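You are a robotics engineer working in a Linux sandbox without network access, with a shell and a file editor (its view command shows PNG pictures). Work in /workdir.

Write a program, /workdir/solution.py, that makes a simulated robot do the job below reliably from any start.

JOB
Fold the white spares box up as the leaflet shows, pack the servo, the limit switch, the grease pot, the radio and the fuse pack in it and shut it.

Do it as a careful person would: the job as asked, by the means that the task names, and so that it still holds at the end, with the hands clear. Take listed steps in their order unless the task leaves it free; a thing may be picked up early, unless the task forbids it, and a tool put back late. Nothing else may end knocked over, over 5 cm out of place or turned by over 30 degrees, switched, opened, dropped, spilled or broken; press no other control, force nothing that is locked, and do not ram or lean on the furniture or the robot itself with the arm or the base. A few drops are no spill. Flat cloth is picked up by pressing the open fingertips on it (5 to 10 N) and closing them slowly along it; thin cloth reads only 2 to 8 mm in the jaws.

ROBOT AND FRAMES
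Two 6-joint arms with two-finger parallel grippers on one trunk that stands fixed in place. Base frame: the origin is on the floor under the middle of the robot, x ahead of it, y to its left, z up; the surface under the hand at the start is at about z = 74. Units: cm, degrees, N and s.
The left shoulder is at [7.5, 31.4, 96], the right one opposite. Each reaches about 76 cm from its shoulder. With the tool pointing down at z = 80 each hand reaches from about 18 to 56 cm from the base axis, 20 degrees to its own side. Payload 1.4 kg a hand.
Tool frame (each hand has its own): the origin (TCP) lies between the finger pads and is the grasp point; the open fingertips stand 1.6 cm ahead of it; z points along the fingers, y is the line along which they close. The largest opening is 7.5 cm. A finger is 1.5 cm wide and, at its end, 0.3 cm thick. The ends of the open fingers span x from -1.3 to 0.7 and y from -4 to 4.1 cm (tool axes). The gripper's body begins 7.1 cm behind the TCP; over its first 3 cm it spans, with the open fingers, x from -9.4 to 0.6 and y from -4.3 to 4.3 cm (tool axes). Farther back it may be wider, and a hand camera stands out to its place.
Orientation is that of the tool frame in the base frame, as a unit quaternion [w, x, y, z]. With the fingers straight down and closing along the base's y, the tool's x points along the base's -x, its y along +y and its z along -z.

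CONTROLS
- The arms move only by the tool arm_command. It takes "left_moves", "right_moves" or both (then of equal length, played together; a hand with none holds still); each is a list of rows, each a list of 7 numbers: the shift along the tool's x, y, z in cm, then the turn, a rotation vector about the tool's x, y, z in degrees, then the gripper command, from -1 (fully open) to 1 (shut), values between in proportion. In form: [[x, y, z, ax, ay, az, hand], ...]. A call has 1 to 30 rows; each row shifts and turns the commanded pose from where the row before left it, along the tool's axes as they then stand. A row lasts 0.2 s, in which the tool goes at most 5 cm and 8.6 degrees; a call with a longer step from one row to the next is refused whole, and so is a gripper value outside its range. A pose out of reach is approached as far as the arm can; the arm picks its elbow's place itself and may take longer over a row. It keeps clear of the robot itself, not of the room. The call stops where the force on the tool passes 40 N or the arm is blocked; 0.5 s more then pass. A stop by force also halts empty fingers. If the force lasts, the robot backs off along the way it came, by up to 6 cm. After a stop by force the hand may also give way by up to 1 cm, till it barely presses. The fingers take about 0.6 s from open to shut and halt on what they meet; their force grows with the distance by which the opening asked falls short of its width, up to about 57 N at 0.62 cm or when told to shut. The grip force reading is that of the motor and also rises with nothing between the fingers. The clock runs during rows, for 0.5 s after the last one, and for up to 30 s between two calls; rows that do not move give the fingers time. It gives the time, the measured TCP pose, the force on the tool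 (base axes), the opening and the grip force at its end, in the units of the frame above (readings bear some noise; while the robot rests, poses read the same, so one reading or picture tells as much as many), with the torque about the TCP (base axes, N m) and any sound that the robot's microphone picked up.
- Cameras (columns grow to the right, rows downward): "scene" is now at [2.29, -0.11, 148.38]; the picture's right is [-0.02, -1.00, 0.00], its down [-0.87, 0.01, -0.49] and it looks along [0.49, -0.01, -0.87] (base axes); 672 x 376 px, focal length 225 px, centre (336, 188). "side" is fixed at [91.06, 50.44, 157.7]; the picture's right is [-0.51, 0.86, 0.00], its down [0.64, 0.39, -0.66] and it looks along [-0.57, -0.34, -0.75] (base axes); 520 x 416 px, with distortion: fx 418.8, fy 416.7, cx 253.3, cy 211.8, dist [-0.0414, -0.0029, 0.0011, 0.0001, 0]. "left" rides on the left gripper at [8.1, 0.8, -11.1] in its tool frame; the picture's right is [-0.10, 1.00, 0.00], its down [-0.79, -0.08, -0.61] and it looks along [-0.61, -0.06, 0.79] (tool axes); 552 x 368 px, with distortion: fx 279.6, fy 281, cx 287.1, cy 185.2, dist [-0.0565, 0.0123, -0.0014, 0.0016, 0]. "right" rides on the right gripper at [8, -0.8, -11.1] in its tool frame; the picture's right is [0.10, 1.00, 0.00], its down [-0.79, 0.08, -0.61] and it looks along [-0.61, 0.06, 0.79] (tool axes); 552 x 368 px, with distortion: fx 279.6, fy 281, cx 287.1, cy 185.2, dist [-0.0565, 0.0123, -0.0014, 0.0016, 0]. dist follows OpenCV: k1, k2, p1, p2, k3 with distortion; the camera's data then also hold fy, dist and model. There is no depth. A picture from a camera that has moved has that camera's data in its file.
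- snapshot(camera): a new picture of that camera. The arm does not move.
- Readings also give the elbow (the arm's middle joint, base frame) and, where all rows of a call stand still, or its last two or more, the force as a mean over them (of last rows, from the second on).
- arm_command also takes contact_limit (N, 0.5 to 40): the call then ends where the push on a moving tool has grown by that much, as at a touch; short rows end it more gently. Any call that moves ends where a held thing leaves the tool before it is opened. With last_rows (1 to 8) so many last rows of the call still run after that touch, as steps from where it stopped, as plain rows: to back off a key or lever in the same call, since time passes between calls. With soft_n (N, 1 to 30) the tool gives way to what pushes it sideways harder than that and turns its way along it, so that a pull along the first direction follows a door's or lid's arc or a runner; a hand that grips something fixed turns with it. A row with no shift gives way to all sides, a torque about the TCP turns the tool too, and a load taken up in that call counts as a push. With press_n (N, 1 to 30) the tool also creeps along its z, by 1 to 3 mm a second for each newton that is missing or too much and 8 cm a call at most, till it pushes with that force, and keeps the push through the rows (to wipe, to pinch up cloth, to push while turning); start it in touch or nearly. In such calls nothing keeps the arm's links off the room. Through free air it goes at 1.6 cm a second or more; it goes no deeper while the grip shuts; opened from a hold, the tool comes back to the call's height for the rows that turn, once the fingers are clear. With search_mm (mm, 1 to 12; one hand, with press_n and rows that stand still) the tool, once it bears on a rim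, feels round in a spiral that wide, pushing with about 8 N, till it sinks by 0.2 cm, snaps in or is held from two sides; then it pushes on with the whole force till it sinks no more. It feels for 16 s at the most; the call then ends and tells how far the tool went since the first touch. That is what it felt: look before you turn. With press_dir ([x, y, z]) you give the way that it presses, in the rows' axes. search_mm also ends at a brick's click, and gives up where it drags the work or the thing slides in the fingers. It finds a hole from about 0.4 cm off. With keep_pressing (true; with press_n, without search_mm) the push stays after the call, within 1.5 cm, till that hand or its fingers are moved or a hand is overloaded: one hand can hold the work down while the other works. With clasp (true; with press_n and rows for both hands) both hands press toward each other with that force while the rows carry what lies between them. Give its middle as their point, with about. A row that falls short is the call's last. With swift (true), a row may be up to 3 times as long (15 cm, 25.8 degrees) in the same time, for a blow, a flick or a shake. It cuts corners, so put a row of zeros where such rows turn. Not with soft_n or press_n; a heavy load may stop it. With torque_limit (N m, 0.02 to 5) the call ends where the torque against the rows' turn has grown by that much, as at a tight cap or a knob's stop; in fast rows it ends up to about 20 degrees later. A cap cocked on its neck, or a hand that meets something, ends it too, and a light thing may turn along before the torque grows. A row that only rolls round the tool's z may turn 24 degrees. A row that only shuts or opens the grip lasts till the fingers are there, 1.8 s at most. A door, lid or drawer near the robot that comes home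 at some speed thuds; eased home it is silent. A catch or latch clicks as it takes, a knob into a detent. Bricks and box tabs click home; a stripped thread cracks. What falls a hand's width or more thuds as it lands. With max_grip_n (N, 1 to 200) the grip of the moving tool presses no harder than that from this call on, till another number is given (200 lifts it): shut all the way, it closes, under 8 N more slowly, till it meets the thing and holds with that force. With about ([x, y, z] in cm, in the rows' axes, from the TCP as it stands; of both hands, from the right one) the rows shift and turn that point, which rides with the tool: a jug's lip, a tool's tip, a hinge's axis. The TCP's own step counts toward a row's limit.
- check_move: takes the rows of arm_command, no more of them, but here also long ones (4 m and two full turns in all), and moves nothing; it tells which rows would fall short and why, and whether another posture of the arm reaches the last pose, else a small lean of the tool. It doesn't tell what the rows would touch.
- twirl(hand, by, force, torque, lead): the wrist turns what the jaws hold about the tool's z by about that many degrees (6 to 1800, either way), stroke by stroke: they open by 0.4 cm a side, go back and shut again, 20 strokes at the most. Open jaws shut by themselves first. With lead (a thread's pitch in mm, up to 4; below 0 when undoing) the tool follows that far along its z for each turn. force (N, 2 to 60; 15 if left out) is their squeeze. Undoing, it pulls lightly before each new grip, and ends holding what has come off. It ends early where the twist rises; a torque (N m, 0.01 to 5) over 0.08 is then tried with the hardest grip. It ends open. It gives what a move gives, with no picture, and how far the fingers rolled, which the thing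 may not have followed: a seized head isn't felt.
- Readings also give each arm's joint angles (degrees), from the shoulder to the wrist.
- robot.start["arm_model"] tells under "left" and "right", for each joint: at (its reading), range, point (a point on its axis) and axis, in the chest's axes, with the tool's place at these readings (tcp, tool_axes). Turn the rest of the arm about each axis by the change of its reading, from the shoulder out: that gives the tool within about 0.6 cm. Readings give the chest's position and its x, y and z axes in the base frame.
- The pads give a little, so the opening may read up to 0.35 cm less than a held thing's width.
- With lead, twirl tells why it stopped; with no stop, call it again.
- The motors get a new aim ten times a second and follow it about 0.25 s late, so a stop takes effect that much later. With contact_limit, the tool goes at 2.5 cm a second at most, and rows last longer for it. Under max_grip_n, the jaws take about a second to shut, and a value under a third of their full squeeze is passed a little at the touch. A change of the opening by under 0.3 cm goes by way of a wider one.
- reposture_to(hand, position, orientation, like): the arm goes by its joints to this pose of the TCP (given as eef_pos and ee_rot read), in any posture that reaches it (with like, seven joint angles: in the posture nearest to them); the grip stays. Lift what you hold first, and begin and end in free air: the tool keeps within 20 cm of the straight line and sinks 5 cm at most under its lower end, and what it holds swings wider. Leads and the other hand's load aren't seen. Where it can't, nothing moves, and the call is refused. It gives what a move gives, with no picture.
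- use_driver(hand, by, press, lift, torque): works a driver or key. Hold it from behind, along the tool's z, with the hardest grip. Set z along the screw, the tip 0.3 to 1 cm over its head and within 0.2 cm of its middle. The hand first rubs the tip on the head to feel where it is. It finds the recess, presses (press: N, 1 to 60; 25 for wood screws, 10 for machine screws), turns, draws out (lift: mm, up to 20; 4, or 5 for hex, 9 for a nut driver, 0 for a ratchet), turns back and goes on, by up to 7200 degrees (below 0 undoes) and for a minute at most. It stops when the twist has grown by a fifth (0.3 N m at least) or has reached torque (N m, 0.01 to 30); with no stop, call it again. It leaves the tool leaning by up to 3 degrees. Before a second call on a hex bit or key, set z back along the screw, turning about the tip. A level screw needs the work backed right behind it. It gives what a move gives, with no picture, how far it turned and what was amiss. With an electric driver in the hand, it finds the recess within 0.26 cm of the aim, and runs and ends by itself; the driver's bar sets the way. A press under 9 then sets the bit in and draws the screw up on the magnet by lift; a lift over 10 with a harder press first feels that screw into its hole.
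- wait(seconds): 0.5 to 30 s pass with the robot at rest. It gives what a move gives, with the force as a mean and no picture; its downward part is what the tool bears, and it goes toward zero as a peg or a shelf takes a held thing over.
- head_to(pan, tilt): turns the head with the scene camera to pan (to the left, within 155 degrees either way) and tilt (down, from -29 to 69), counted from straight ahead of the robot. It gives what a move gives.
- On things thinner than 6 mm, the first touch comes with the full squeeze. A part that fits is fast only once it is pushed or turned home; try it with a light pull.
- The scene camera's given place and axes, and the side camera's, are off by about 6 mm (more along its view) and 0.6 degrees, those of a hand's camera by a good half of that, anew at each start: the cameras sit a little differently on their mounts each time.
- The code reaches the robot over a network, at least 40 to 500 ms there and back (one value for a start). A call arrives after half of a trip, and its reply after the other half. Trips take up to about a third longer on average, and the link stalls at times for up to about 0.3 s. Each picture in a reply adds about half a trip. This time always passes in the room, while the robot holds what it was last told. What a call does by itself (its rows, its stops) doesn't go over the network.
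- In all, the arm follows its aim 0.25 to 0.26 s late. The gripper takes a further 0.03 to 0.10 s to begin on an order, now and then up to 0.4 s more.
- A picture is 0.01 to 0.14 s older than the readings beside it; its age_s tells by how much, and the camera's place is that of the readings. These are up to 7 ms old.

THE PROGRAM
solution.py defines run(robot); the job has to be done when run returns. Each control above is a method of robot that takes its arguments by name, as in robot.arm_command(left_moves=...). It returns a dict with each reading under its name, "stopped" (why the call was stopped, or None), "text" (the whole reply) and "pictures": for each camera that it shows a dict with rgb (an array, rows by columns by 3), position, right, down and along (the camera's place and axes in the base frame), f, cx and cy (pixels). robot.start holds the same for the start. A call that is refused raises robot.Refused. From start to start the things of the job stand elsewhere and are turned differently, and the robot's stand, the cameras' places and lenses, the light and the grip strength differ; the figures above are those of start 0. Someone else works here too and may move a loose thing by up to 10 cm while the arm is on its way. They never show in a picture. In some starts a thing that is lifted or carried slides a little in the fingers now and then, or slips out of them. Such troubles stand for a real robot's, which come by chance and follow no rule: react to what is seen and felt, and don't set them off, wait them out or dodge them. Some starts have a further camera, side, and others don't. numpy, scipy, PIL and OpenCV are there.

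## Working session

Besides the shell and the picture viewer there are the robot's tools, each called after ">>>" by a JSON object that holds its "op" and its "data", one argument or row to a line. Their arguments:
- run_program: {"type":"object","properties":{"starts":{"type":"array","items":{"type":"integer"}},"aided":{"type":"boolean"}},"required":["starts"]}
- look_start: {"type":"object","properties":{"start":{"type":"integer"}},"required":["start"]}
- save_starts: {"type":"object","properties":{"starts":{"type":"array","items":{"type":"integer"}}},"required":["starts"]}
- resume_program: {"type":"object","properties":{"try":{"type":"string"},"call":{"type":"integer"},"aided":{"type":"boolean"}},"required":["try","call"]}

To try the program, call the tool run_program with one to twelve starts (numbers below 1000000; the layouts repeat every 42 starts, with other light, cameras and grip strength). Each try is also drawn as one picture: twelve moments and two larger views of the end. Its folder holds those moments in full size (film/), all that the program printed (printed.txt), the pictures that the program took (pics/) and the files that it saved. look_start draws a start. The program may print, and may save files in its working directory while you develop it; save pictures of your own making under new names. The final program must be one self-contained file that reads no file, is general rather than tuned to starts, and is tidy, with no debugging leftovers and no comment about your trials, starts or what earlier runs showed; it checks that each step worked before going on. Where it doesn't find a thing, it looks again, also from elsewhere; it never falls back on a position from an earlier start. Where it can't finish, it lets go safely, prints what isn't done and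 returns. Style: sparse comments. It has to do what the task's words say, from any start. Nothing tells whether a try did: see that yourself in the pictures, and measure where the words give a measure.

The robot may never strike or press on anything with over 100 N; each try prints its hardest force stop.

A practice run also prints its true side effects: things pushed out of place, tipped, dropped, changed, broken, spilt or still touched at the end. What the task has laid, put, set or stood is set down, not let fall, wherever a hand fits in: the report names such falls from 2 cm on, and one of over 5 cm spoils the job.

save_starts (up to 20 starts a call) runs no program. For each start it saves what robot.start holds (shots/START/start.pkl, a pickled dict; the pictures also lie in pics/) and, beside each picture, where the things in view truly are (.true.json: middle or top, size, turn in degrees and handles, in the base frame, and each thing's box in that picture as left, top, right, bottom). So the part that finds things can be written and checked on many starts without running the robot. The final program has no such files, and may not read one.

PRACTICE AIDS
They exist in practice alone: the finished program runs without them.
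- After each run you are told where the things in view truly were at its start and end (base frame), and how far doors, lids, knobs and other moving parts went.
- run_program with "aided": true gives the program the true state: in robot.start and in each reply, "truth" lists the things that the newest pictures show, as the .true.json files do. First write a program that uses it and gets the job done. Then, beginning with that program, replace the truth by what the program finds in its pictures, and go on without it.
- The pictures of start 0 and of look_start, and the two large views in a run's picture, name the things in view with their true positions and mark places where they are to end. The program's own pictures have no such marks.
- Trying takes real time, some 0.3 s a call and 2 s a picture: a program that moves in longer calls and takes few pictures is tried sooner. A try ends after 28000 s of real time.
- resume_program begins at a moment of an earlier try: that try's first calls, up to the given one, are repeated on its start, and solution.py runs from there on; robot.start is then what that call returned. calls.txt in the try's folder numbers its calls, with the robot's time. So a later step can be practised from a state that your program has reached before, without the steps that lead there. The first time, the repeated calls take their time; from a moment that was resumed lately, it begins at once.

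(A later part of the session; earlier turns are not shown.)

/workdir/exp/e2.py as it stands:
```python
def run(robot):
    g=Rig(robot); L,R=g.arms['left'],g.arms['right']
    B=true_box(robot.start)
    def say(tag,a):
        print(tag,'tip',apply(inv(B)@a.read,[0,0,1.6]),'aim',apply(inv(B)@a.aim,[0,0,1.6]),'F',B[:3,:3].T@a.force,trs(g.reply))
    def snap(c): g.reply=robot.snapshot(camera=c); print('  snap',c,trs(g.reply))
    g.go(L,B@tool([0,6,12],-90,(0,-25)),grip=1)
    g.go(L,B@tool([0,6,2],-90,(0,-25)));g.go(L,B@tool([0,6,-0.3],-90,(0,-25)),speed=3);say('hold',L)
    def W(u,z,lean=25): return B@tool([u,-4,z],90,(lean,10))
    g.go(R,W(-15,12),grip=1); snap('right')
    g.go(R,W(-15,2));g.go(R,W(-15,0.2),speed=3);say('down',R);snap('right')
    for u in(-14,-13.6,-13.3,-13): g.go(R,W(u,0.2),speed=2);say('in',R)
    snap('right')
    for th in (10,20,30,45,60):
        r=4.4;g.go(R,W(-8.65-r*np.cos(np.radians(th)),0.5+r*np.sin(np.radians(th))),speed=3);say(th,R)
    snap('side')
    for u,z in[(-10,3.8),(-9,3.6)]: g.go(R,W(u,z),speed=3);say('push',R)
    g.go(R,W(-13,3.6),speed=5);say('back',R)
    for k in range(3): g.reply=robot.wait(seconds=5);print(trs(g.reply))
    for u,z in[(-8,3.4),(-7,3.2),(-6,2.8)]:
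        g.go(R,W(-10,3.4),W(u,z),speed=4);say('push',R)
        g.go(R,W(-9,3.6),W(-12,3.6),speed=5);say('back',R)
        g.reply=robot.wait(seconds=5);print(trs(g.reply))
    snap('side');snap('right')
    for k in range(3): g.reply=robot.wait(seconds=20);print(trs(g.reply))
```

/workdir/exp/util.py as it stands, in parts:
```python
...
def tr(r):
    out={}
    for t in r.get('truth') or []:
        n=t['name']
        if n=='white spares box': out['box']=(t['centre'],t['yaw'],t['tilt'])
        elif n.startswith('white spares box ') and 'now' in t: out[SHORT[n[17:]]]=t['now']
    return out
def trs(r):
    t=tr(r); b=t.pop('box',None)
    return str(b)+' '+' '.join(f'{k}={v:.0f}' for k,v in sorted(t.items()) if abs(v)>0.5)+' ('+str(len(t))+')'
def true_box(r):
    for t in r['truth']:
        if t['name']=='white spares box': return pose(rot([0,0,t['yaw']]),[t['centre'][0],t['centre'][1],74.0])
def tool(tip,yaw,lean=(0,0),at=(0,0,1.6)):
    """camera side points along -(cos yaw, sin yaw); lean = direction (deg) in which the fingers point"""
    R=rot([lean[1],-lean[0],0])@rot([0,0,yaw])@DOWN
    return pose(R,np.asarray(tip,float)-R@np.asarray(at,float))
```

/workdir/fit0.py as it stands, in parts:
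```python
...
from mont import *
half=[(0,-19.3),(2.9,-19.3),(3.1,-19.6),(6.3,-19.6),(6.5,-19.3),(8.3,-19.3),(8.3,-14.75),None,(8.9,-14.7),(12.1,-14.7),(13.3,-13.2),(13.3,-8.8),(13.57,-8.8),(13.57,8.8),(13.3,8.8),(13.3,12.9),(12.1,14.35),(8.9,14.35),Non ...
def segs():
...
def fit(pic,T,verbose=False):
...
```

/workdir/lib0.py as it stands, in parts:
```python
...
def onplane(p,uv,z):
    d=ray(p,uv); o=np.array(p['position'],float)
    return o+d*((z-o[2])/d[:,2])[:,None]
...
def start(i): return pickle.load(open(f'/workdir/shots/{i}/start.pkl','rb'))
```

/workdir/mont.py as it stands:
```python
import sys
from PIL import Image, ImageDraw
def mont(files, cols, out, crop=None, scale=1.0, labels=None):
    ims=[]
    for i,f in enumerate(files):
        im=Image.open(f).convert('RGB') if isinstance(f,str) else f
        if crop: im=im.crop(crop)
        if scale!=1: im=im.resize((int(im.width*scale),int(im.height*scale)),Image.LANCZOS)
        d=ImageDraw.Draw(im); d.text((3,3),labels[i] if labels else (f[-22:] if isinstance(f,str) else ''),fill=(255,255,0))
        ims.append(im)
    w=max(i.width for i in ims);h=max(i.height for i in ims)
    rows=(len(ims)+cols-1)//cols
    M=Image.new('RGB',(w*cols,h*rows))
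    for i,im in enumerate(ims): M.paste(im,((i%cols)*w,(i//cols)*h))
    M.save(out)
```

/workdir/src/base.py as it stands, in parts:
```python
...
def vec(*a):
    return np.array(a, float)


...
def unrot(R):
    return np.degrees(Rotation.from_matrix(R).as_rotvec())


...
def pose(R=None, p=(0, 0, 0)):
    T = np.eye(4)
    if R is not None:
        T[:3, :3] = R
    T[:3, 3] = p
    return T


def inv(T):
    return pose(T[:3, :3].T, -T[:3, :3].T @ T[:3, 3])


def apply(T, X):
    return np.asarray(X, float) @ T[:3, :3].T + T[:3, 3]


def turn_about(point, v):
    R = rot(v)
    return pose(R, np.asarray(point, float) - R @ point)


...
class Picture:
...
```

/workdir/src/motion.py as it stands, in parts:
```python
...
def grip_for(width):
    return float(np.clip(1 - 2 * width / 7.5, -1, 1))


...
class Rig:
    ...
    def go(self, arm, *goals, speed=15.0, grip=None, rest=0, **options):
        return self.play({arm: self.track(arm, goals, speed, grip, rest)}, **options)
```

View /workdir/v/a.png

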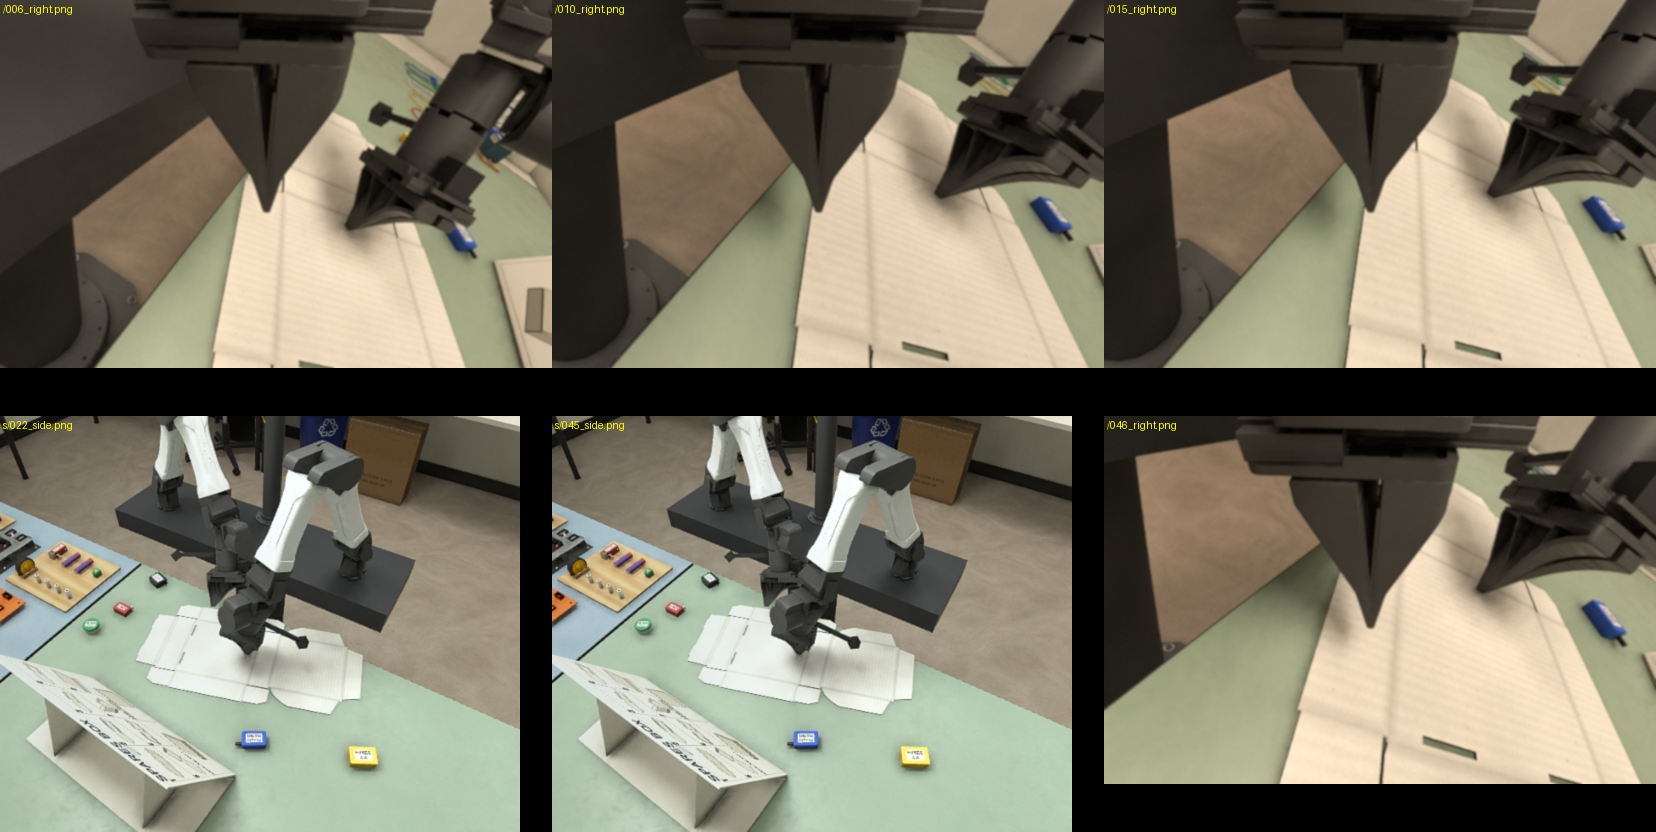

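```bash
cd /workdir; cat >> exp/util.py <<'E'
_log=open('log.txt','w')
def print(*a):
    _log.write(' '.join(str(x) for x in a)+'\n'); _log.flush()
E
cat > show <<'E'
#!/usr/bin/env python3
import sys,glob,os
sys.path.insert(0,'/workdir')
from mont import *
d=sorted(glob.glob('/workdir/runs/*'),key=lambda x:int(os.path.basename(x).split('_')[0]))[-1]
a=sys.argv[1:]
if a and a[0].startswith('runs'): d='/workdir/'+a.pop(0)
print(d)
if os.path.exists(d+'/log.txt') and '-q' not in a: print(open(d+'/log.txt').read())
p=open(d+'/printed.txt').read()
if p.strip() and '-q' not in a: print(p[-1500:])
f=[x for x in sorted(glob.glob(d+'/pics/*.png')) if '/000_' not in x]
a=[x for x in a if x!='-q']
if a: f=eval('f'+a[0])
if f: mont([Image.open(x).rotate(0 if 'side' in x or 'scene' in x else 180) for x in f],3 if len(f)<=9 else 4,'/workdir/v/a.png',labels=[x[-14:] for x in f],scale=0.9 if len(f)<=9 else 0.7)
E
chmod +x show; sed -i 's/\[0,6,-0.3\]/[0,6,0.3]/; s/lean=25/lean=20/' exp/e2.py; ./b src/base.py src/motion.py exp/util.py exp/e2.py
python3 - <<'E'
from lib0 import *
p=start(0)['pictures']
for z in (89.3,): print(onplane(p['scene'],[(163,268),(510,262),(142,369),(540,358)],z)); print(onplane(p['side'],np.array([(290,232),(1035,362),(965,500),(425,157)])/2.5,z))
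E
```

```text
[[ 13.27942539  43.09777407  89.3       ]
 [ 13.30054652 -44.47526246  89.3       ]
 [ -6.78234276  40.23387844  89.3       ]
 [ -6.31268123 -43.04545373  89.3       ]]
[[ 19.88941426 -39.24227659  89.3       ]
 [ -1.43940175  42.97852461  89.3       ]
 [ 21.06023425  43.20585873  89.3       ]
 [ -1.90004274 -36.40824975  89.3       ]]
```

>>> {"op": "run_program", "data": {
  "starts": [13],
  "aided": true
}}

```text
start 13: the program ran to its end; ended at 134 s after 39 calls; force stops 1, the hardest at 44 N; side effects: spares is still touched; picture: runs/007_start13/film.png
truly, at the start (base frame, cm): white spares box middle [41.7, 1.5, 74.1], turned 18.0 degrees; servo middle [62.0, -21.9, 75.0], turned 0.0 degrees; white spares box inside top [41.7, 1.7, 74.3], turned 18.0 degrees; limit switch middle [46.9, -24.4, 74.9], turned -113.0 degrees; grease pot middle [27.3, -25.6, 75.2], turned -82.0 degrees; radio middle [28.4, 48.6, 75.0], turned -118.0 degrees; fuse pack middle [50.3, 37.4, 75.1], turned 163.0 degrees; white spares box left front ear middle [34.8, -13.0, 74.1], turned to -0.0 degrees (shut 90.0, open 0.0); white spares box wall top middle [46.1, -12.2, 74.1], turned to -0.0 degrees (shut 90.0, open 0.0); white spares box inner wall middle [47.0, -14.8, 74.1], turned to 0.0 degrees (shut 90.0, open 0.0); white spares box front wall middle [45.3, -9.5, 74.1], turned to -0.0 degrees (shut 90.0, open 0.0); white spares box left side middle [31.2, -1.8, 74.1], turned to 0.0 degrees (shut 90.0, open 0.0); line sensor middle [34.0, -36.5, 75.8], turned -90.0 degrees; long spacer middle [45.0, -36.4, 76.3], turned -90.0 degrees; white spares box lid flap middle [31.6, 33.3, 74.1], turned to 0.0 degrees (shut 90.0,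 open 0.0); white spares box right front ear middle [55.9, -6.3, 74.1], turned to -0.0 degrees (shut 90.0, open 0.0)
truly, at the end (base frame, cm): white spares box middle [41.8, 1.5, 74.1], turned 18.0 degrees; servo middle [62.0, -21.9, 75.0], turned 0.0 degrees; white spares box inside top [41.7, 1.7, 74.3], turned 18.0 degrees; limit switch middle [46.9, -24.4, 74.9], turned -113.0 degrees; grease pot middle [27.3, -25.6, 75.2], turned -82.0 degrees; radio middle [28.4, 48.6, 75.0], turned -118.0 degrees; fuse pack middle [50.3, 37.4, 75.1], turned 163.0 degrees; white spares box back wall middle [38.2, 12.6, 74.1], turned to 0.0 degrees (shut 90.0, open 0.0); white spares box left side middle [31.2, -1.9, 74.2], turned to 0.0 degrees (shut 90.0, open 0.0); white spares box left front ear middle [34.8, -13.1, 74.2], turned to -0.0 degrees (shut 90.0, open 0.0); white spares box left back ear middle [27.7, 9.2, 74.2], turned to 0.0 degrees (shut 90.0, open 0.0); white spares box right back ear middle [48.8, 15.9, 74.2], turned to 0.0 degrees (shut 90.0, open 0.0); white spares box right side middle [52.4, 4.9, 74.2], turned to 0.0 degrees (shut 90.0, open 0.0); white spares box front wall middle [45.3, -9.6, 74.1], turned to -0.0 degrees (shut 90.0, open 0.0); white spares box lid middle [34.8, 23.2, 74.1], turned to -0.0 degrees (shut 90.0, open 0.0); white spares box wall top middle [46.2, -12.2, 74.1], turned to -0.0 degrees (shut 90.0, open 0.0)
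truly, parts that move: white spares box left front ear turns from 90 (shut) to 0 (open) degrees: -0 at the start, -0 to -0 on the way, -0 at the end; white spares box wall top turns from 90 (shut) to 0 (open) degrees: -0 at the start, -0 to -0 on the way, -0 at the end; white spares box inner wall turns from 90 (shut) to 0 (open) degrees: 0 at the start, 0 to 0 on the way, 0 at the end; white spares box front wall turns from 90 (shut) to 0 (open) degrees: -0 at the start, -0 to -0 on the way, -0 at the end; white spares box left side turns from 90 (shut) to 0 (open) degrees: 0 at the start, 0 to 0 on the way, 0 at the end; white spares box lid flap turns from 90 (shut) to 0 (open) degrees: 0 at the start, 0 to 0 on the way, 0 at the end; white spares box right front ear turns from 90 (shut) to 0 (open) degrees: -0 at the start, -0 to -0 on the way, -0 at the end; white spares box back wall turns from 90 (shut) to 0 (open) degrees: -0 at the start, -0 to -0 on the way, 0 at the end
```

```bash
cd /workdir; ./show
```

```text
/workdir/runs/007_start13
hold tip [-0.26  6.24  0.8 ] aim [0.  6.  0.3] F [-0.94  2.62 12.8 ] ([41.7, 1.5, 74.1], 18.0, 0)  (9)
  snap right ([41.7, 1.5, 74.1], 18.0, 0)  (9)
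down tip [-15.21  -4.42   0.53] aim [-15.   -4.    0.2] F [-5.59 -0.39 19.9 ] ([41.7, 1.5, 74.1], 18.0, 0)  (9)
  snap right ([41.7, 1.5, 74.1], 18.0, 0)  (9)
in tip [-15.15  -4.57   0.41] aim [-14.   -4.    0.2] F [-15.64   1.72  30.  ] ([41.7, 1.5, 74.1], 18.0, 0)  (9)
in tip [-15.23  -4.71   0.15] aim [-13.6  -4.    0.2] F [-16.86   0.85  32.4 ] ([41.7, 1.5, 74.1], 18.0, 0)  (9)
in tip [-15.22  -4.74   0.13] aim [-13.3  -4.    0.2] F [-17.21   1.07  34.1 ] ([41.7, 1.5, 74.1], 18.0, 0)  (9)
   !! stopped in row 1 (right hand): the force on the tool passed its limit at 44 N (the readings are from after the stop); the commanded pose is now the measured one
in tip [-15.03  -4.52   0.49] aim [-15.03  -4.52   0.49] F [-7.37 -0.02 19.2 ] ([41.8, 1.5, 74.1], 18.0, 0)  (9)
  snap right ([41.8, 1.5, 74.1], 18.0, 0)  (9)
10 tip [-14.88  -4.59   0.57] aim [-12.98  -4.     1.26] F [-8.82  3.92 18.9 ] ([41.8, 1.5, 74.1], 18.0, 0)  (9)
20 tip [-13.44  -4.25   1.33] aim [-12.78  -4.     2.  ] F [-0.23  1.23 -3.4 ] ([41.8, 1.5, 74.1], 18.0, 0)  (9)
30 tip [-12.71  -4.05   2.15] aim [-12.46  -4.     2.7 ] F [-1.05  1.29 -4.3 ] ([41.8, 1.5, 74.1], 18.0, 0)  (9)
45 tip [-11.88  -4.     3.07] aim [-11.76  -4.     3.61] F [ 0.68  1.46 -4.3 ] ([41.8, 1.5, 74.1], 18.0, 0)  (9)
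60 tip [-10.97  -4.05   3.81] aim [-10.85  -4.     4.31] F [-0.82 -0.58 -2.9 ] ([41.8, 1.5, 74.1], 18.0, 0)  (9)
  snap side ([41.8, 1.5, 74.1], 18.0, 0)  (9)
push tip [-10.17  -4.29   3.5 ] aim [-10.   -4.    3.8] F [-5.27 -1.97  2.  ] ([41.8, 1.5, 74.1], 18.0, 0)  (9)
push tip [-9.07 -4.24  3.32] aim [-9.  -4.   3.6] F [-5.11 -1.81  1.4 ] ([41.8, 1.5, 74.1], 18.0, 0)  (9)
back tip [-13.39  -4.21   3.02] aim [-13.   -4.    3.6] F [ 3.5   1.39 -2.6 ] ([41.8, 1.5, 74.1], 18.0, 0)  (9)
([41.8, 1.5, 74.1], 18.0, 0)  (9)
([41.8, 1.5, 74.1], 18.0, 0)  (9)
([41.8, 1.5, 74.1], 18.0, 0)  (9)
push tip [-7.81 -4.26  3.21] aim [-8.  -4.   3.4] F [-5.15 -1.27  1.7 ] ([41.8, 1.5, 74.1], 18.0, 0)  (9)
back tip [-12.36  -4.27   3.02] aim [-12.   -4.    3.6] F [ 5.36  1.94 -3.2 ] ([41.8, 1.5, 74.1], 18.0, 0)  (9)
([41.8, 1.5, 74.1], 18.0, 0)  (9)
push tip [-6.94 -4.15  2.91] aim [-7.  -4.   3.2] F [-4.89 -1.78  2.8 ] ([41.8, 1.5, 74.1], 18.0, 0)  (9)
back tip [-12.29  -4.25   3.04] aim [-12.   -4.    3.6] F [ 3.56  1.26 -2.5 ] ([41.8, 1.5, 74.1], 18.0, 0)  (9)
([41.8, 1.5, 74.1], 18.0, 0)  (9)
push tip [-5.98 -4.15  2.51] aim [-6.  -4.   2.8] F [-5.3  -1.12  1.7 ] ([41.8, 1.5, 74.1], 18.0, 0)  (9)
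back tip [-12.44  -4.18   2.98] aim [-12.   -4.    3.6] F [ 3.74  2.78 -2.6 ] ([41.8, 1.5, 74.1], 18.0, 0)  (9)
([41.8, 1.5, 74.1], 18.0, 0)  (9)
  snap side ([41.8, 1.5, 74.1], 18.0, 0)  (9)
  snap right ([41.8, 1.5, 74.1], 18.0, 0)  (9)
([41.8, 1.5, 74.1], 18.0, 0)  (9)
([41.8, 1.5, 74.1], 18.0, 0)  (9)
([41.8, 1.5, 74.1], 18.0, 0)  (9)
```

View /workdir/v/a.png

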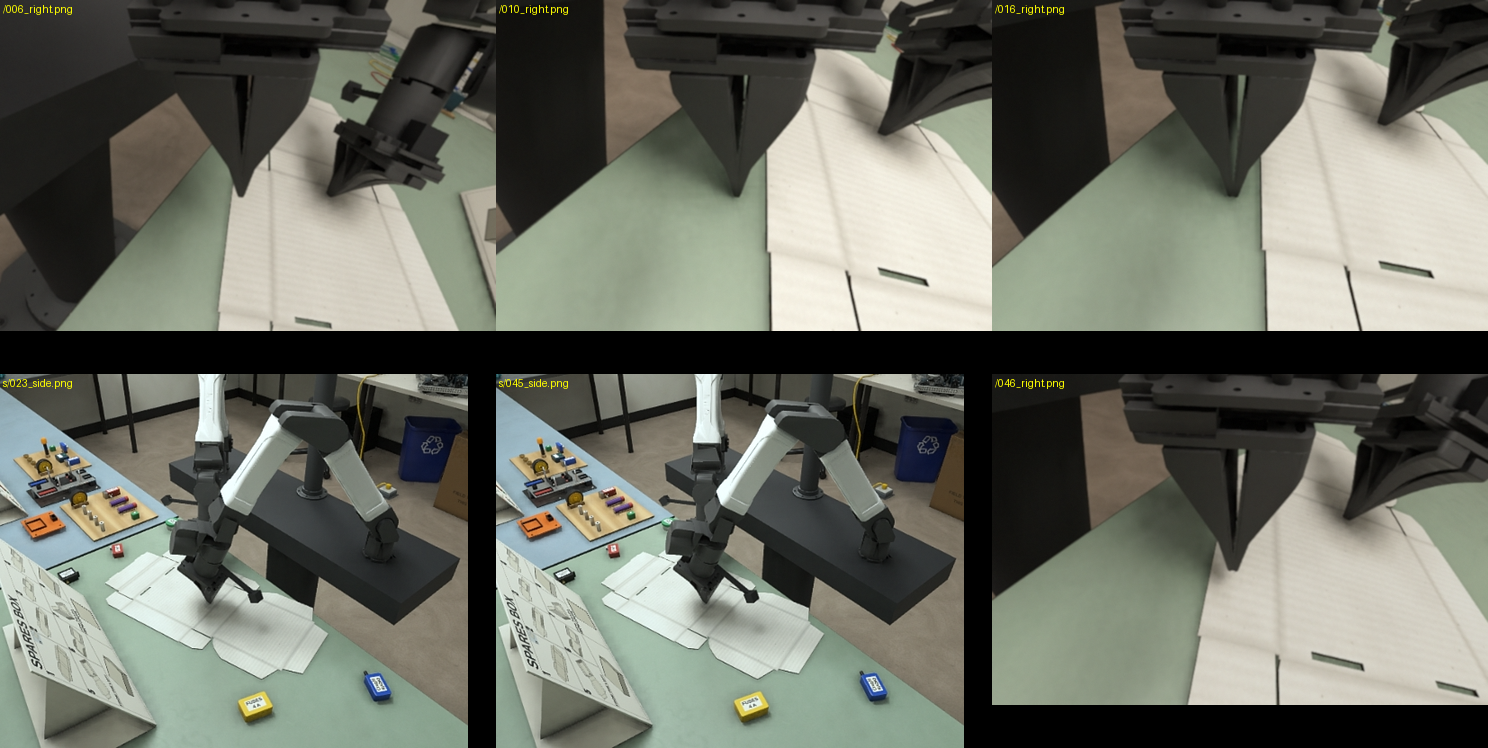

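```bash
cd /workdir; cat > exp/e2.py <<'E'
def run(robot):
    g=Rig(robot); L,R=g.arms['left'],g.arms['right']
    B=true_box(robot.start)
    at=[0,0,1.6]
    def say(tag,a):
        print(tag,'tip',apply(inv(B)@a.read,at),'aim',apply(inv(B)@a.aim,at),'F',(B[:3,:3].T@a.force).round(0),round(a.width,1),trs(g.reply)[26:])
    def snap(c): g.reply=robot.snapshot(camera=c)
    def shift(a,d,**k): g.go(a,pose(None,B[:3,:3]@vec(*d))@a.aim,**k)
    def touch(a,F):
        for i in range(20):
            if a.force[2]>F-1: break
            shift(a,(0,0,-np.clip((F-a.force[2])/20,0.1,0.3)),speed=2)
    g.go(L,B@tool([0,6,12],-90,(0,-25)),grip=1)
    g.go(L,B@tool([0,6,2],-90,(0,-25)));touch(L,18);say('hold',L)
    def arc(r=4.2):
        base=R.aim.copy(); 
        for th in (8,16,30,45,60):
            t=np.radians(th)
            g.go(R,pose(None,B[:3,:3]@vec(4.9-4.9*np.cos(t),0,4.9*np.sin(t)))@base,speed=2);say(th,R)
            if th==30 and tr(g.reply)['Ns']<5: return False
        return True
    ok=False
    for lean,grip in[(20,1),(12,-1),(35,-1),(45,1)]:
        at=[0,0,1.6] if grip==1 else [0,3.75,1.6]
        def W(u,z): return B@tool([u,-4,z],90,(lean,10),at)
        print('try',lean,grip)
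        g.go(R,W(-14.6,8),grip=grip)
        g.go(R,W(-14.6,2),speed=8);touch(R,6);say('down',R);snap('right')
        for i in range(4):
            shift(R,(0.5,0,0),speed=2);say('in',R)
        snap('right')
        if arc(): ok=True;break
    snap('side')
    if not ok: return
    for u,z in[(-10,3.8),(-9,3.6)]: g.go(R,W(u,z),speed=3);say('push',R)
    g.go(R,W(-13,3.6),speed=5);say('back',R)
    for k in range(3): g.reply=robot.wait(seconds=5);print(trs(g.reply))
    for u,z in[(-8,3.4),(-7,3.2),(-6,2.8)]:
        g.go(R,W(-10,3.4),W(u,z),speed=4);say('push',R)
        g.go(R,W(-9,3.6),W(-12,3.6),speed=5);say('back',R)
        g.reply=robot.wait(seconds=5);print(trs(g.reply))
    snap('side');snap('right')
    for k in range(3): g.reply=robot.wait(seconds=20);print(trs(g.reply))
E
./b src/base.py src/motion.py exp/util.py exp/e2.py
```

```text
(no output)
```

>>> {"op": "run_program", "data": {
  "starts": [13],
  "aided": true
}}

```text
start 13: the program ran to its end; ended at 97 s after 105 calls; force stops 1, the hardest at 42 N; side effects: spares is still touched; picture: runs/008_start13/film.png
truly, at the start (base frame, cm): white spares box middle [41.7, 1.5, 74.1], turned 18.0 degrees; servo middle [62.0, -21.9, 75.0], turned 0.0 degrees; white spares box inside top [41.7, 1.7, 74.3], turned 18.0 degrees; limit switch middle [46.9, -24.4, 74.9], turned -113.0 degrees; grease pot middle [27.3, -25.6, 75.2], turned -82.0 degrees; radio middle [28.4, 48.6, 75.0], turned -118.0 degrees; fuse pack middle [50.3, 37.4, 75.1], turned 163.0 degrees; white spares box left front ear middle [34.8, -13.0, 74.1], turned to -0.0 degrees (shut 90.0, open 0.0); white spares box wall top middle [46.1, -12.2, 74.1], turned to -0.0 degrees (shut 90.0, open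 0.0); white spares box inner wall middle [47.0, -14.8, 74.1], turned to 0.0 degrees (shut 90.0, open 0.0); white spares box front wall middle [45.3, -9.5, 74.1], turned to -0.0 degrees (shut 90.0, open 0.0); white spares box left side middle [31.2, -1.8, 74.1], turned to 0.0 degrees (shut 90.0, open 0.0); line sensor middle [34.0, -36.5, 75.8], turned -90.0 degrees; long spacer middle [45.0, -36.4, 76.3], turned -90.0 degrees; white spares box lid flap middle [31.6, 33.3, 74.1], turned to 0.0 degrees (shut 90.0, open 0.0); white spares box right front ear middle [55.9, -6.3, 74.1], turned to -0.0 degrees (shut 90.0, open 0.0)
truly, at the end (base frame, cm): white spares box middle [41.8, 1.5, 74.1], turned 18.0 degrees; servo middle [62.0, -21.9, 75.0], turned 0.0 degrees; white spares box inside top [41.7, 1.7, 74.3], turned 18.0 degrees; limit switch middle [46.9, -24.4, 74.9], turned -113.0 degrees; grease pot middle [27.3, -25.6, 75.2], turned -82.0 degrees; radio middle [28.4, 48.6, 75.0], turned -118.0 degrees; fuse pack middle [50.3, 37.4, 75.1], turned 163.0 degrees; white spares box back wall middle [38.2, 12.6, 74.2], turned to 0.1 degrees (shut 90.0, open 0.0); white spares box left side middle [31.2, -1.9, 74.2], turned to 0.1 degrees (shut 90.0, open 0.0); white spares box left front ear middle [34.8, -13.1, 74.2], turned to -0.0 degrees (shut 90.0, open 0.0); white spares box left back ear middle [27.7, 9.1, 74.2], turned to 0.1 degrees (shut 90.0, open 0.0); white spares box right back ear middle [48.8, 15.9, 74.2], turned to 0.1 degrees (shut 90.0, open 0.0); white spares box right side middle [52.4, 4.9, 74.2], turned to 0.1 degrees (shut 90.0, open 0.0); white spares box lid middle [34.9, 23.1, 74.2], turned to -0.1 degrees (shut 90.0, open 0.0); white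 spares box front wall middle [45.3, -9.6, 74.1], turned to -0.0 degrees (shut 90.0, open 0.0); white spares box wall top middle [46.2, -12.2, 74.1], turned to -0.0 degrees (shut 90.0, open 0.0)
truly, parts that move: white spares box left front ear turns from 90 (shut) to 0 (open) degrees: -0 at the start, -0 to -0 on the way, -0 at the end; white spares box wall top turns from 90 (shut) to 0 (open) degrees: -0 at the start, -0 to -0 on the way, -0 at the end; white spares box inner wall turns from 90 (shut) to 0 (open) degrees: 0 at the start, 0 to 0 on the way, 0 at the end; white spares box front wall turns from 90 (shut) to 0 (open) degrees: -0 at the start, -0 to -0 on the way, -0 at the end; white spares box left side turns from 90 (shut) to 0 (open) degrees: 0 at the start, 0 to 0.1 on the way, 0.1 at the end; white spares box lid flap turns from 90 (shut) to 0 (open) degrees: 0 at the start, 0 to 0 on the way, 0 at the end; white spares box right front ear turns from 90 (shut) to 0 (open) degrees: -0 at the start, -0 to -0 on the way, -0 at the end; white spares box back wall turns from 90 (shut) to 0 (open) degrees: -0 at the start, -0 to 0.1 on the way, 0.1 at the end
```

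```bash
cd /workdir; ./show
```

```text
/workdir/runs/008_start13
hold tip [-0.21  6.09  0.74] aim [0.  6.  0.2] F [-4.  6. 18.] 0.0 0)  (9)
try 20 1
down tip [-14.72  -4.16   0.6 ] aim [-14.6   -4.     0.48] F [-2. -0.  9.] 0.0 0)  (9)
in tip [-14.62  -4.3    0.58] aim [-14.1   -4.     0.48] F [-10.  -1.  15.] 0.0 0)  (9)
in tip [-14.55  -4.4    0.5 ] aim [-13.6   -4.     0.48] F [-14.  -0.  24.] 0.0 0)  (9)
in tip [-14.54  -4.47   0.41] aim [-13.1   -4.     0.48] F [-16.   1.  30.] 0.0 0)  (9)
in tip [-14.53  -4.52   0.39] aim [-12.6   -4.     0.48] F [-17.   2.  31.] 0.0 0)  (9)
8 tip [-14.43  -4.44   0.57] aim [-12.55  -4.     1.17] F [-11.   2.  12.] 0.0 0)  (9)
16 tip [-12.82  -4.11   1.52] aim [-12.41  -4.     1.84] F [ 1.  2. -3.] 0.0 0)  (9)
30 tip [-11.9   -3.89   2.69] aim [-11.94  -4.     2.93] F [-0.  2. -4.] 0.0 0)  (9)
try 12 -1
down tip [-14.81  -4.24   0.38] aim [-14.6   -4.     0.16] F [-1.  0.  6.] 7.5 0)  (9)
in tip [-14.76  -4.32   0.36] aim [-14.1   -4.     0.16] F [-6. -2.  9.] 7.5 0)  (9)
in tip [-14.72  -4.38   0.3 ] aim [-13.6   -4.     0.16] F [-6. -1. 12.] 7.5 0)  (9)
in tip [-14.69  -4.43   0.3 ] aim [-13.1   -4.     0.16] F [-8. -1. 13.] 7.5 0)  (9)
in tip [-14.61  -4.45   0.26] aim [-12.6   -4.     0.16] F [-9. -1. 13.] 7.5 0)  (9)
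8 tip [-13.24  -4.1    0.53] aim [-12.55  -4.     0.84] F [ 2.  1. -4.] 7.5 0)  (9)
16 tip [-12.56  -3.81   1.28] aim [-12.41  -4.     1.51] F [-1.  1. -4.] 7.5 0)  (9)
30 tip [-12.04  -3.74   2.4 ] aim [-11.94  -4.     2.61] F [-0.  0. -4.] 7.5 0)  (9)
try 35 -1
down tip [-14.87  -4.08   0.83] aim [-14.6   -4.     0.81] F [-2. -1.  6.] 7.5 0)  (9)
in tip [-14.79  -4.19   0.76] aim [-14.1   -4.     0.81] F [-13.  -1.  16.] 7.5 0)  (9)
in tip [-14.74  -4.23   0.68] aim [-13.6   -4.     0.81] F [-19.  -0.  27.] 7.5 0)  (9)
   !! stopped in row 2 (right hand): the force on the tool passed its limit at 42 N (the readings are from after the stop); the commanded pose is now the measured one
in tip [-14.81  -4.15   0.73] aim [-14.81  -4.15   0.73] F [-3.  3.  8.] 7.5 0)  (9)
in tip [-14.78  -4.24   0.7 ] aim [-14.31  -4.15   0.73] F [-14.  -0.  20.] 7.5 0)  (9)
8 tip [-14.47  -4.22   1.1 ] aim [-14.27  -4.15   1.41] F [-0.  1. -4.] 7.5 0)  (9)
16 tip [-14.07  -3.99   1.92] aim [-14.12  -4.15   2.08] F [-1.  0. -5.] 7.5 0)  (9)
30 tip [-13.56  -3.99   2.94] aim [-13.66  -4.15   3.18] F [-1.  1. -5.] 7.5 0)  (9)
try 45 1
   !! right hand out of reach, approached as far as the arm can: row 2 (row 2: the arm would meet the robot's body; short by 0.3 cm and 1.0 degrees)
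   !! right hand out of reach, approached as far as the arm can: row 4 (row 4: the arm would meet the robot's body; short by 0.5 cm and 0.0 degrees)
down tip [-14.1   -3.92   2.86] aim [-14.25  -4.05   0.15] F [0. 0. 3.] 0.0 0)  (9)
in tip [-13.61  -3.91   3.01] aim [-13.75  -4.05   0.15] F [-2. -2.  5.] 0.0 0)  (9)
in tip [-13.    -4.09   2.99] aim [-13.25  -4.05   0.15] F [-3. -1.  4.] 0.0 0)  (9)
in tip [-12.4   -4.04   3.12] aim [-12.75  -4.05   0.15] F [-2. -2.  3.] 0.0 0)  (9)
in tip [-11.85  -3.88   3.33] aim [-12.25  -4.05   0.15] F [-3. -1.  3.] 0.0 0)  (9)
8 tip [-11.76  -3.97   3.77] aim [-12.21  -4.05   0.83] F [-1.  0. -5.] 0.0 0)  (9)
16 tip [-11.71  -3.94   4.5 ] aim [-12.06  -4.05   1.5 ] F [-1.  0. -5.] 0.0 0)  (9)
30 tip [-11.27  -3.96   5.65] aim [-11.6   -4.05   2.6 ] F [-1.  1. -4.] 0.0 0)  (9)
```

View /workdir/v/a.png

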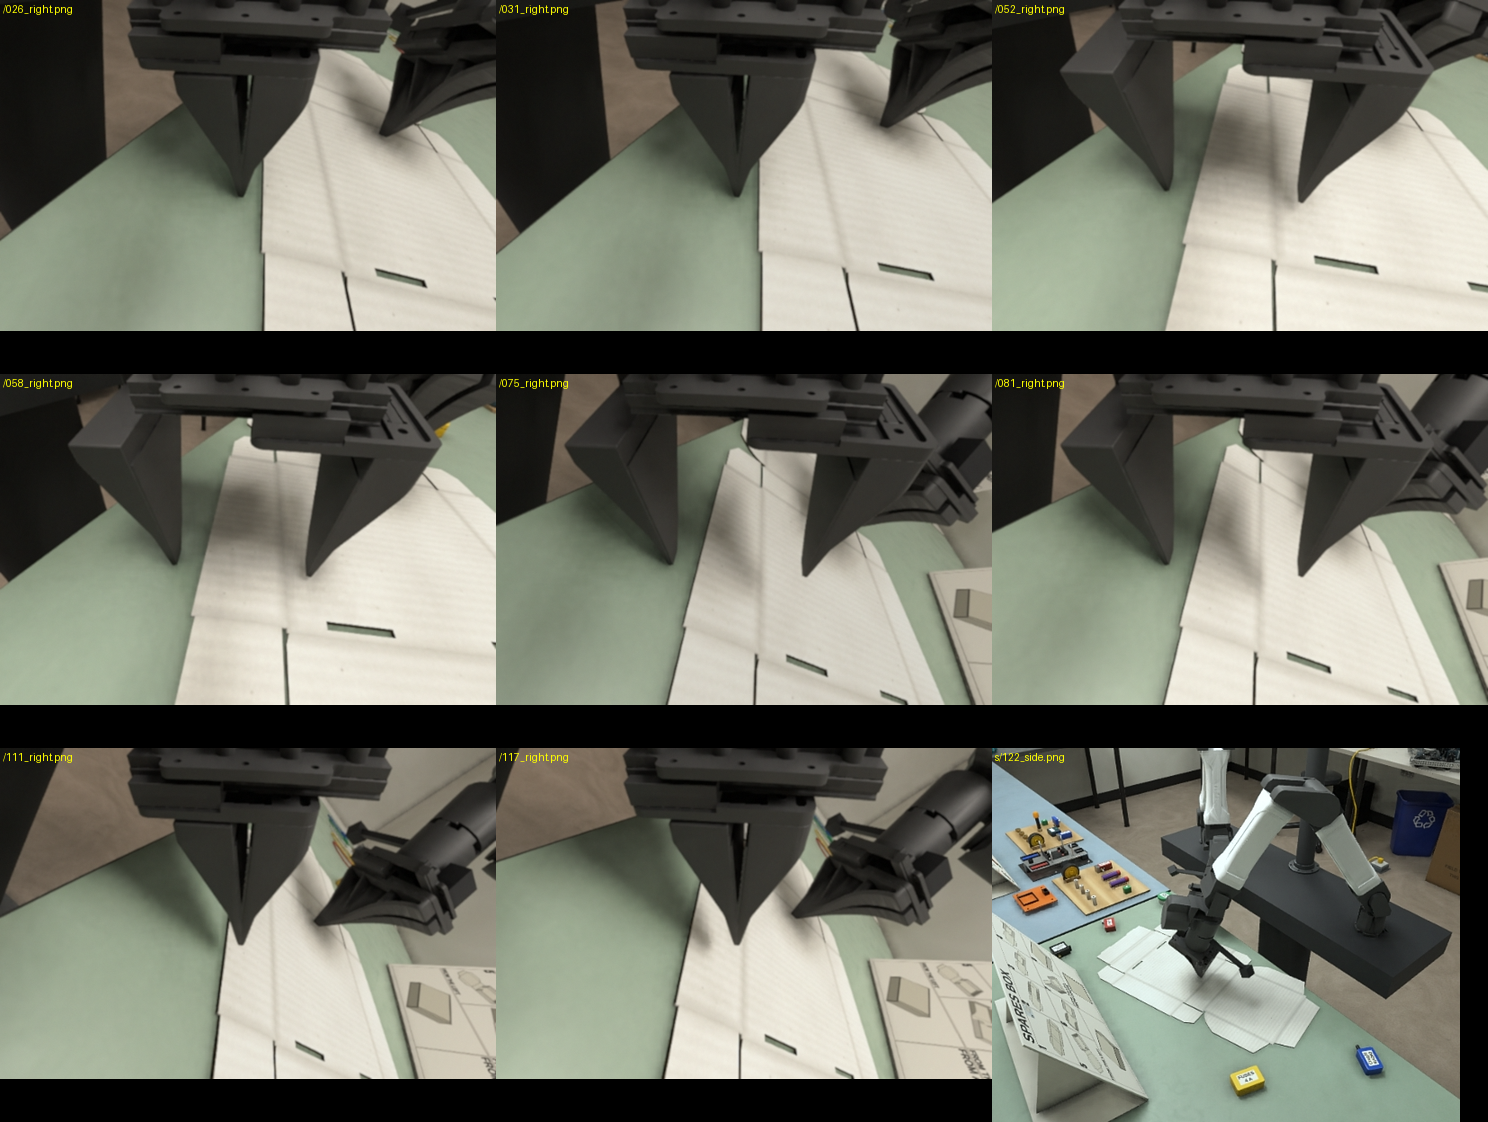

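```bash
cd /workdir; python3 - <<'E'
s=open('fit0.py').read()
a=s.index('half=');b=s.index('from lib0')
t=s[a:b].replace("(8.3,14.6),(10.4,16.2),(12.4,19.4)","(8.3,14.6),(9.4,15.2),(10.6,16.3),(11.6,17.8),(12.4,19.4)")
t+='''
def locate(g,arm,B):
    """box pose in this arm's reading frame"""
    r=g.robot.snapshot(camera=arm.hand); pic=Picture(r['pictures'][arm.hand]); g.reply=r
    T,n,m=fit(pic,inv(B)@pic.T)
    Bn=pic.T@inv(T); D=inv(B)@Bn
    print('  locate',arm.hand,n,round(m,2),D[:3,3],unrot(D[:3,:3]))
    return Bn
'''
open('exp/flat.py','w').write(t)
E
cat > exp/e3.py <<'E'
def run(robot):
    g=Rig(robot); L,R=g.arms['left'],g.arms['right']
    B=true_box(robot.start)
    at=[0,-3.75,1.6]
    def say(tag,a):
        M=inv(B)@a.read
        print(tag,'in',apply(M,[0,-a.width/2,1.6]),'out',apply(M,[0,a.width/2,1.6]),'F',(B[:3,:3].T@a.force).round(0),round(a.width,1),trs(g.reply))
    def snap(c): g.reply=robot.snapshot(camera=c)
    def shift(a,d,**k): g.go(a,pose(None,B[:3,:3]@vec(*d))@a.aim,**k)
    def touch(a,F):
        for i in range(20):
            if a.force[2]>F-1: break
            shift(a,(0,0,-np.clip((F-a.force[2])/20,0.1,0.3)),speed=2)
    def W(z): return B@tool([-10.6,-2,z],90,(2,0))
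    g.go(R,W(8),grip=-1); B=locate(g,R,B)
    g.go(R,W(2),speed=6); B=locate(g,R,B)
    g.go(R,W(0.8),speed=3);touch(R,14);say('down',R);snap('right')
    g.go(R,R.aim,grip=grip_for(7.1),rest=2);say('close',R)
    g.go(R,R.aim,grip=grip_for(6.7),rest=2);say('close',R)
    g.go(R,R.aim,grip=grip_for(6.3),rest=2);say('close',R);snap('right')
    w=6.3
    for k in range(6):
        p=apply(R.aim,[0,-w/2,1.6])
        if k in(1,3,5): w-=0.35
        g.go(R,turn_about(p,B[:3,:3]@vec(0,6,0))@R.aim,speed=3,grip=grip_for(w));say(k,R)
        if k in(1,3): snap('right')
    snap('right');snap('side')
    shift(R,(-0.5,0,0),grip=-1);say('open',R)
    shift(R,(0,0,3),speed=5);say('up',R)
    g.reply=robot.wait(seconds=10);say('w',R)
E
./b src/base.py src/motion.py exp/util.py exp/flat.py exp/e3.py
```

```text
(no output)
```

>>> {"op": "run_program", "data": {
  "starts": [13],
  "aided": true
}}

```text
start 13: the program ran to its end; ended at 35 s after 28 calls; force stops 0; side effects: none; picture: runs/009_start13/film.png
truly, at the start (base frame, cm): white spares box middle [41.7, 1.5, 74.1], turned 18.0 degrees; servo middle [62.0, -21.9, 75.0], turned 0.0 degrees; white spares box inside top [41.7, 1.7, 74.3], turned 18.0 degrees; limit switch middle [46.9, -24.4, 74.9], turned -113.0 degrees; grease pot middle [27.3, -25.6, 75.2], turned -82.0 degrees; radio middle [28.4, 48.6, 75.0], turned -118.0 degrees; fuse pack middle [50.3, 37.4, 75.1], turned 163.0 degrees; white spares box left front ear middle [34.8, -13.0, 74.1], turned to -0.0 degrees (shut 90.0, open 0.0); white spares box wall top middle [46.1, -12.2, 74.1], turned to -0.0 degrees (shut 90.0, open 0.0); white spares box inner wall middle [47.0, -14.8, 74.1], turned to 0.0 degrees (shut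 90.0, open 0.0); white spares box front wall middle [45.3, -9.5, 74.1], turned to -0.0 degrees (shut 90.0, open 0.0); white spares box left side middle [31.2, -1.8, 74.1], turned to 0.0 degrees (shut 90.0, open 0.0); line sensor middle [34.0, -36.5, 75.8], turned -90.0 degrees; long spacer middle [45.0, -36.4, 76.3], turned -90.0 degrees; white spares box lid flap middle [31.6, 33.3, 74.1], turned to 0.0 degrees (shut 90.0, open 0.0); white spares box right front ear middle [55.9, -6.3, 74.1], turned to -0.0 degrees (shut 90.0, open 0.0)
truly, at the end (base frame, cm): white spares box middle [42.4, 1.7, 74.1], turned 17.0 degrees; servo middle [62.0, -21.9, 75.0], turned 0.0 degrees; white spares box inside top [42.3, 1.8, 74.3], turned 17.0 degrees; limit switch middle [46.9, -24.4, 74.9], turned -113.0 degrees; grease pot middle [27.3, -25.6, 75.2], turned -82.0 degrees; radio middle [28.4, 48.6, 75.0], turned -118.0 degrees; fuse pack middle [50.3, 37.4, 75.1], turned 163.0 degrees; white spares box left side middle [31.8, -1.6, 74.2], turned to 0.7 degrees (shut 90.0, open 0.0); white spares box left front ear middle [35.3, -12.8, 74.2], turned to 0.5 degrees (shut 90.0, open 0.0); white spares box left back ear middle [28.3, 9.4, 74.2], turned to 0.4 degrees (shut 90.0, open 0.0); white spares box front wall middle [45.8, -9.4, 74.2], turned to 0.4 degrees (shut 90.0, open 0.0); white spares box wall top middle [46.7, -12.1, 74.2], turned to 0.0 degrees (shut 90.0, open 0.0); white spares box back wall middle [38.9, 12.8, 74.1], turned to -0.0 degrees (shut 90.0, open 0.0); white spares box inner wall middle [47.5, -14.7, 74.2], turned to -0.0 degrees (shut 90.0, open 0.0); white spares box right side middle [53.0, 5.0, 74.2], turned to 0.1 degrees (shut 90.0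, open 0.0); white spares box right front ear middle [56.5, -6.2, 74.2], turned to 0.3 degrees (shut 90.0, open 0.0)
truly, parts that move: white spares box left front ear turns from 90 (shut) to 0 (open) degrees: -0 at the start, -0 to 0.5 on the way, 0.5 at the end; white spares box wall top turns from 90 (shut) to 0 (open) degrees: -0 at the start, -0 to -0 on the way, 0 at the end; white spares box inner wall turns from 90 (shut) to 0 (open) degrees: 0 at the start, 0 to 0 on the way, -0 at the end; white spares box front wall turns from 90 (shut) to 0 (open) degrees: -0 at the start, -0 to 0.5 on the way, 0.4 at the end; white spares box left side turns from 90 (shut) to 0 (open) degrees: 0 at the start, 0 to 6.6 on the way, 0.7 at the end; white spares box lid flap turns from 90 (shut) to 0 (open) degrees: 0 at the start, 0 to 0 on the way, 0 at the end; white spares box right front ear turns from 90 (shut) to 0 (open) degrees: -0 at the start, -0 to 0.3 on the way, 0.3 at the end; white spares box left back ear turns from 90 (shut) to 0 (open) degrees: 0 at the start, 0 to 0.4 on the way, 0.4 at the end
```

```bash
cd /workdir; ./show [2:]
```

```text
/workdir/runs/009_start13
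  locate right 142 0.42 [0.79 0.8  0.71] [ 0.37 -2.18 -0.73]
  locate right 104 0.26 [-0.27  0.07  0.11] [-0.14  0.02 -0.  ]
down in [-7.   -2.2   0.08] out [-14.47  -2.19  -0.15] F [-7. -2. 15.] 7.5 ([41.7, 1.5, 74.1], 18.0, 0)  (9)
close in [-7.07 -2.18  0.09] out [-14.15  -2.18  -0.15] F [-5. -0. 13.] 7.1 ([41.7, 1.5, 74.1], 18.0, 0)  (9)
close in [-7.16 -2.16  0.11] out [-13.98  -2.17  -0.13] F [ 2.  5. 14.] 6.8 ([41.7, 1.5, 74.1], 18.0, 0)  (9)
close in [-7.42 -2.19  0.08] out [-13.84  -2.18  -0.15] F [ 1.  5. 15.] 6.4 ([41.8, 1.6, 74.1], 18.0, 0)  (9)
0 in [-7.21 -2.21  0.07] out [-13.58  -2.12   0.39] F [-6. -1.  9.] 6.4 ([42.0, 1.5, 74.1], 17.0, 0) Ns=7 (9)
1 in [-7.47 -2.24  0.03] out [-13.38  -2.14   0.96] F [-5. -1.  8.] 6.0 ([42.1, 1.6, 74.1], 17.0, 0) Ns=1 (9)
2 in [-7.59 -2.31  0.01] out [-13.36  -2.19   1.58] F [-5. -1.  8.] 6.0 ([42.1, 1.6, 74.1], 17.0, 0) Ns=1 (9)
3 in [-7.75 -2.32  0.02] out [-12.9   -2.23   2.03] F [-4. -2.  6.] 5.5 ([42.1, 1.6, 74.1], 17.0, 0) Ns=1 (9)
4 in [-7.76 -2.36  0.02] out [-12.66  -2.26   2.59] F [-7. -3.  4.] 5.5 ([42.1, 1.6, 74.1], 17.0, 0) Ns=1 (9)
5 in [-7.93 -2.39  0.04] out [-12.43  -2.31   2.7 ] F [-10.  -4.   5.] 5.2 ([42.0, 1.5, 74.1], 17.0, 0) Ns=1 (9)
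open in [-7.43 -2.24 -0.09] out [-13.84  -2.14   3.75] F [ 8.  5. 11.] 7.5 ([42.5, 1.8, 74.1], 17.0, 0) Ns=1 (9)
up in [-7.55 -2.35  1.58] out [-14.01  -2.3    5.4 ] F [ 9.  5. -3.] 7.5 ([42.4, 1.7, 74.1], 17.0, 0) Ns=1 (9)
w in [-7.55 -2.35  1.58] out [-14.01  -2.3    5.4 ] F [ 9.  5. -3.] 7.5 ([42.4, 1.7, 74.1], 17.0, 0) Ns=1 (9)
```

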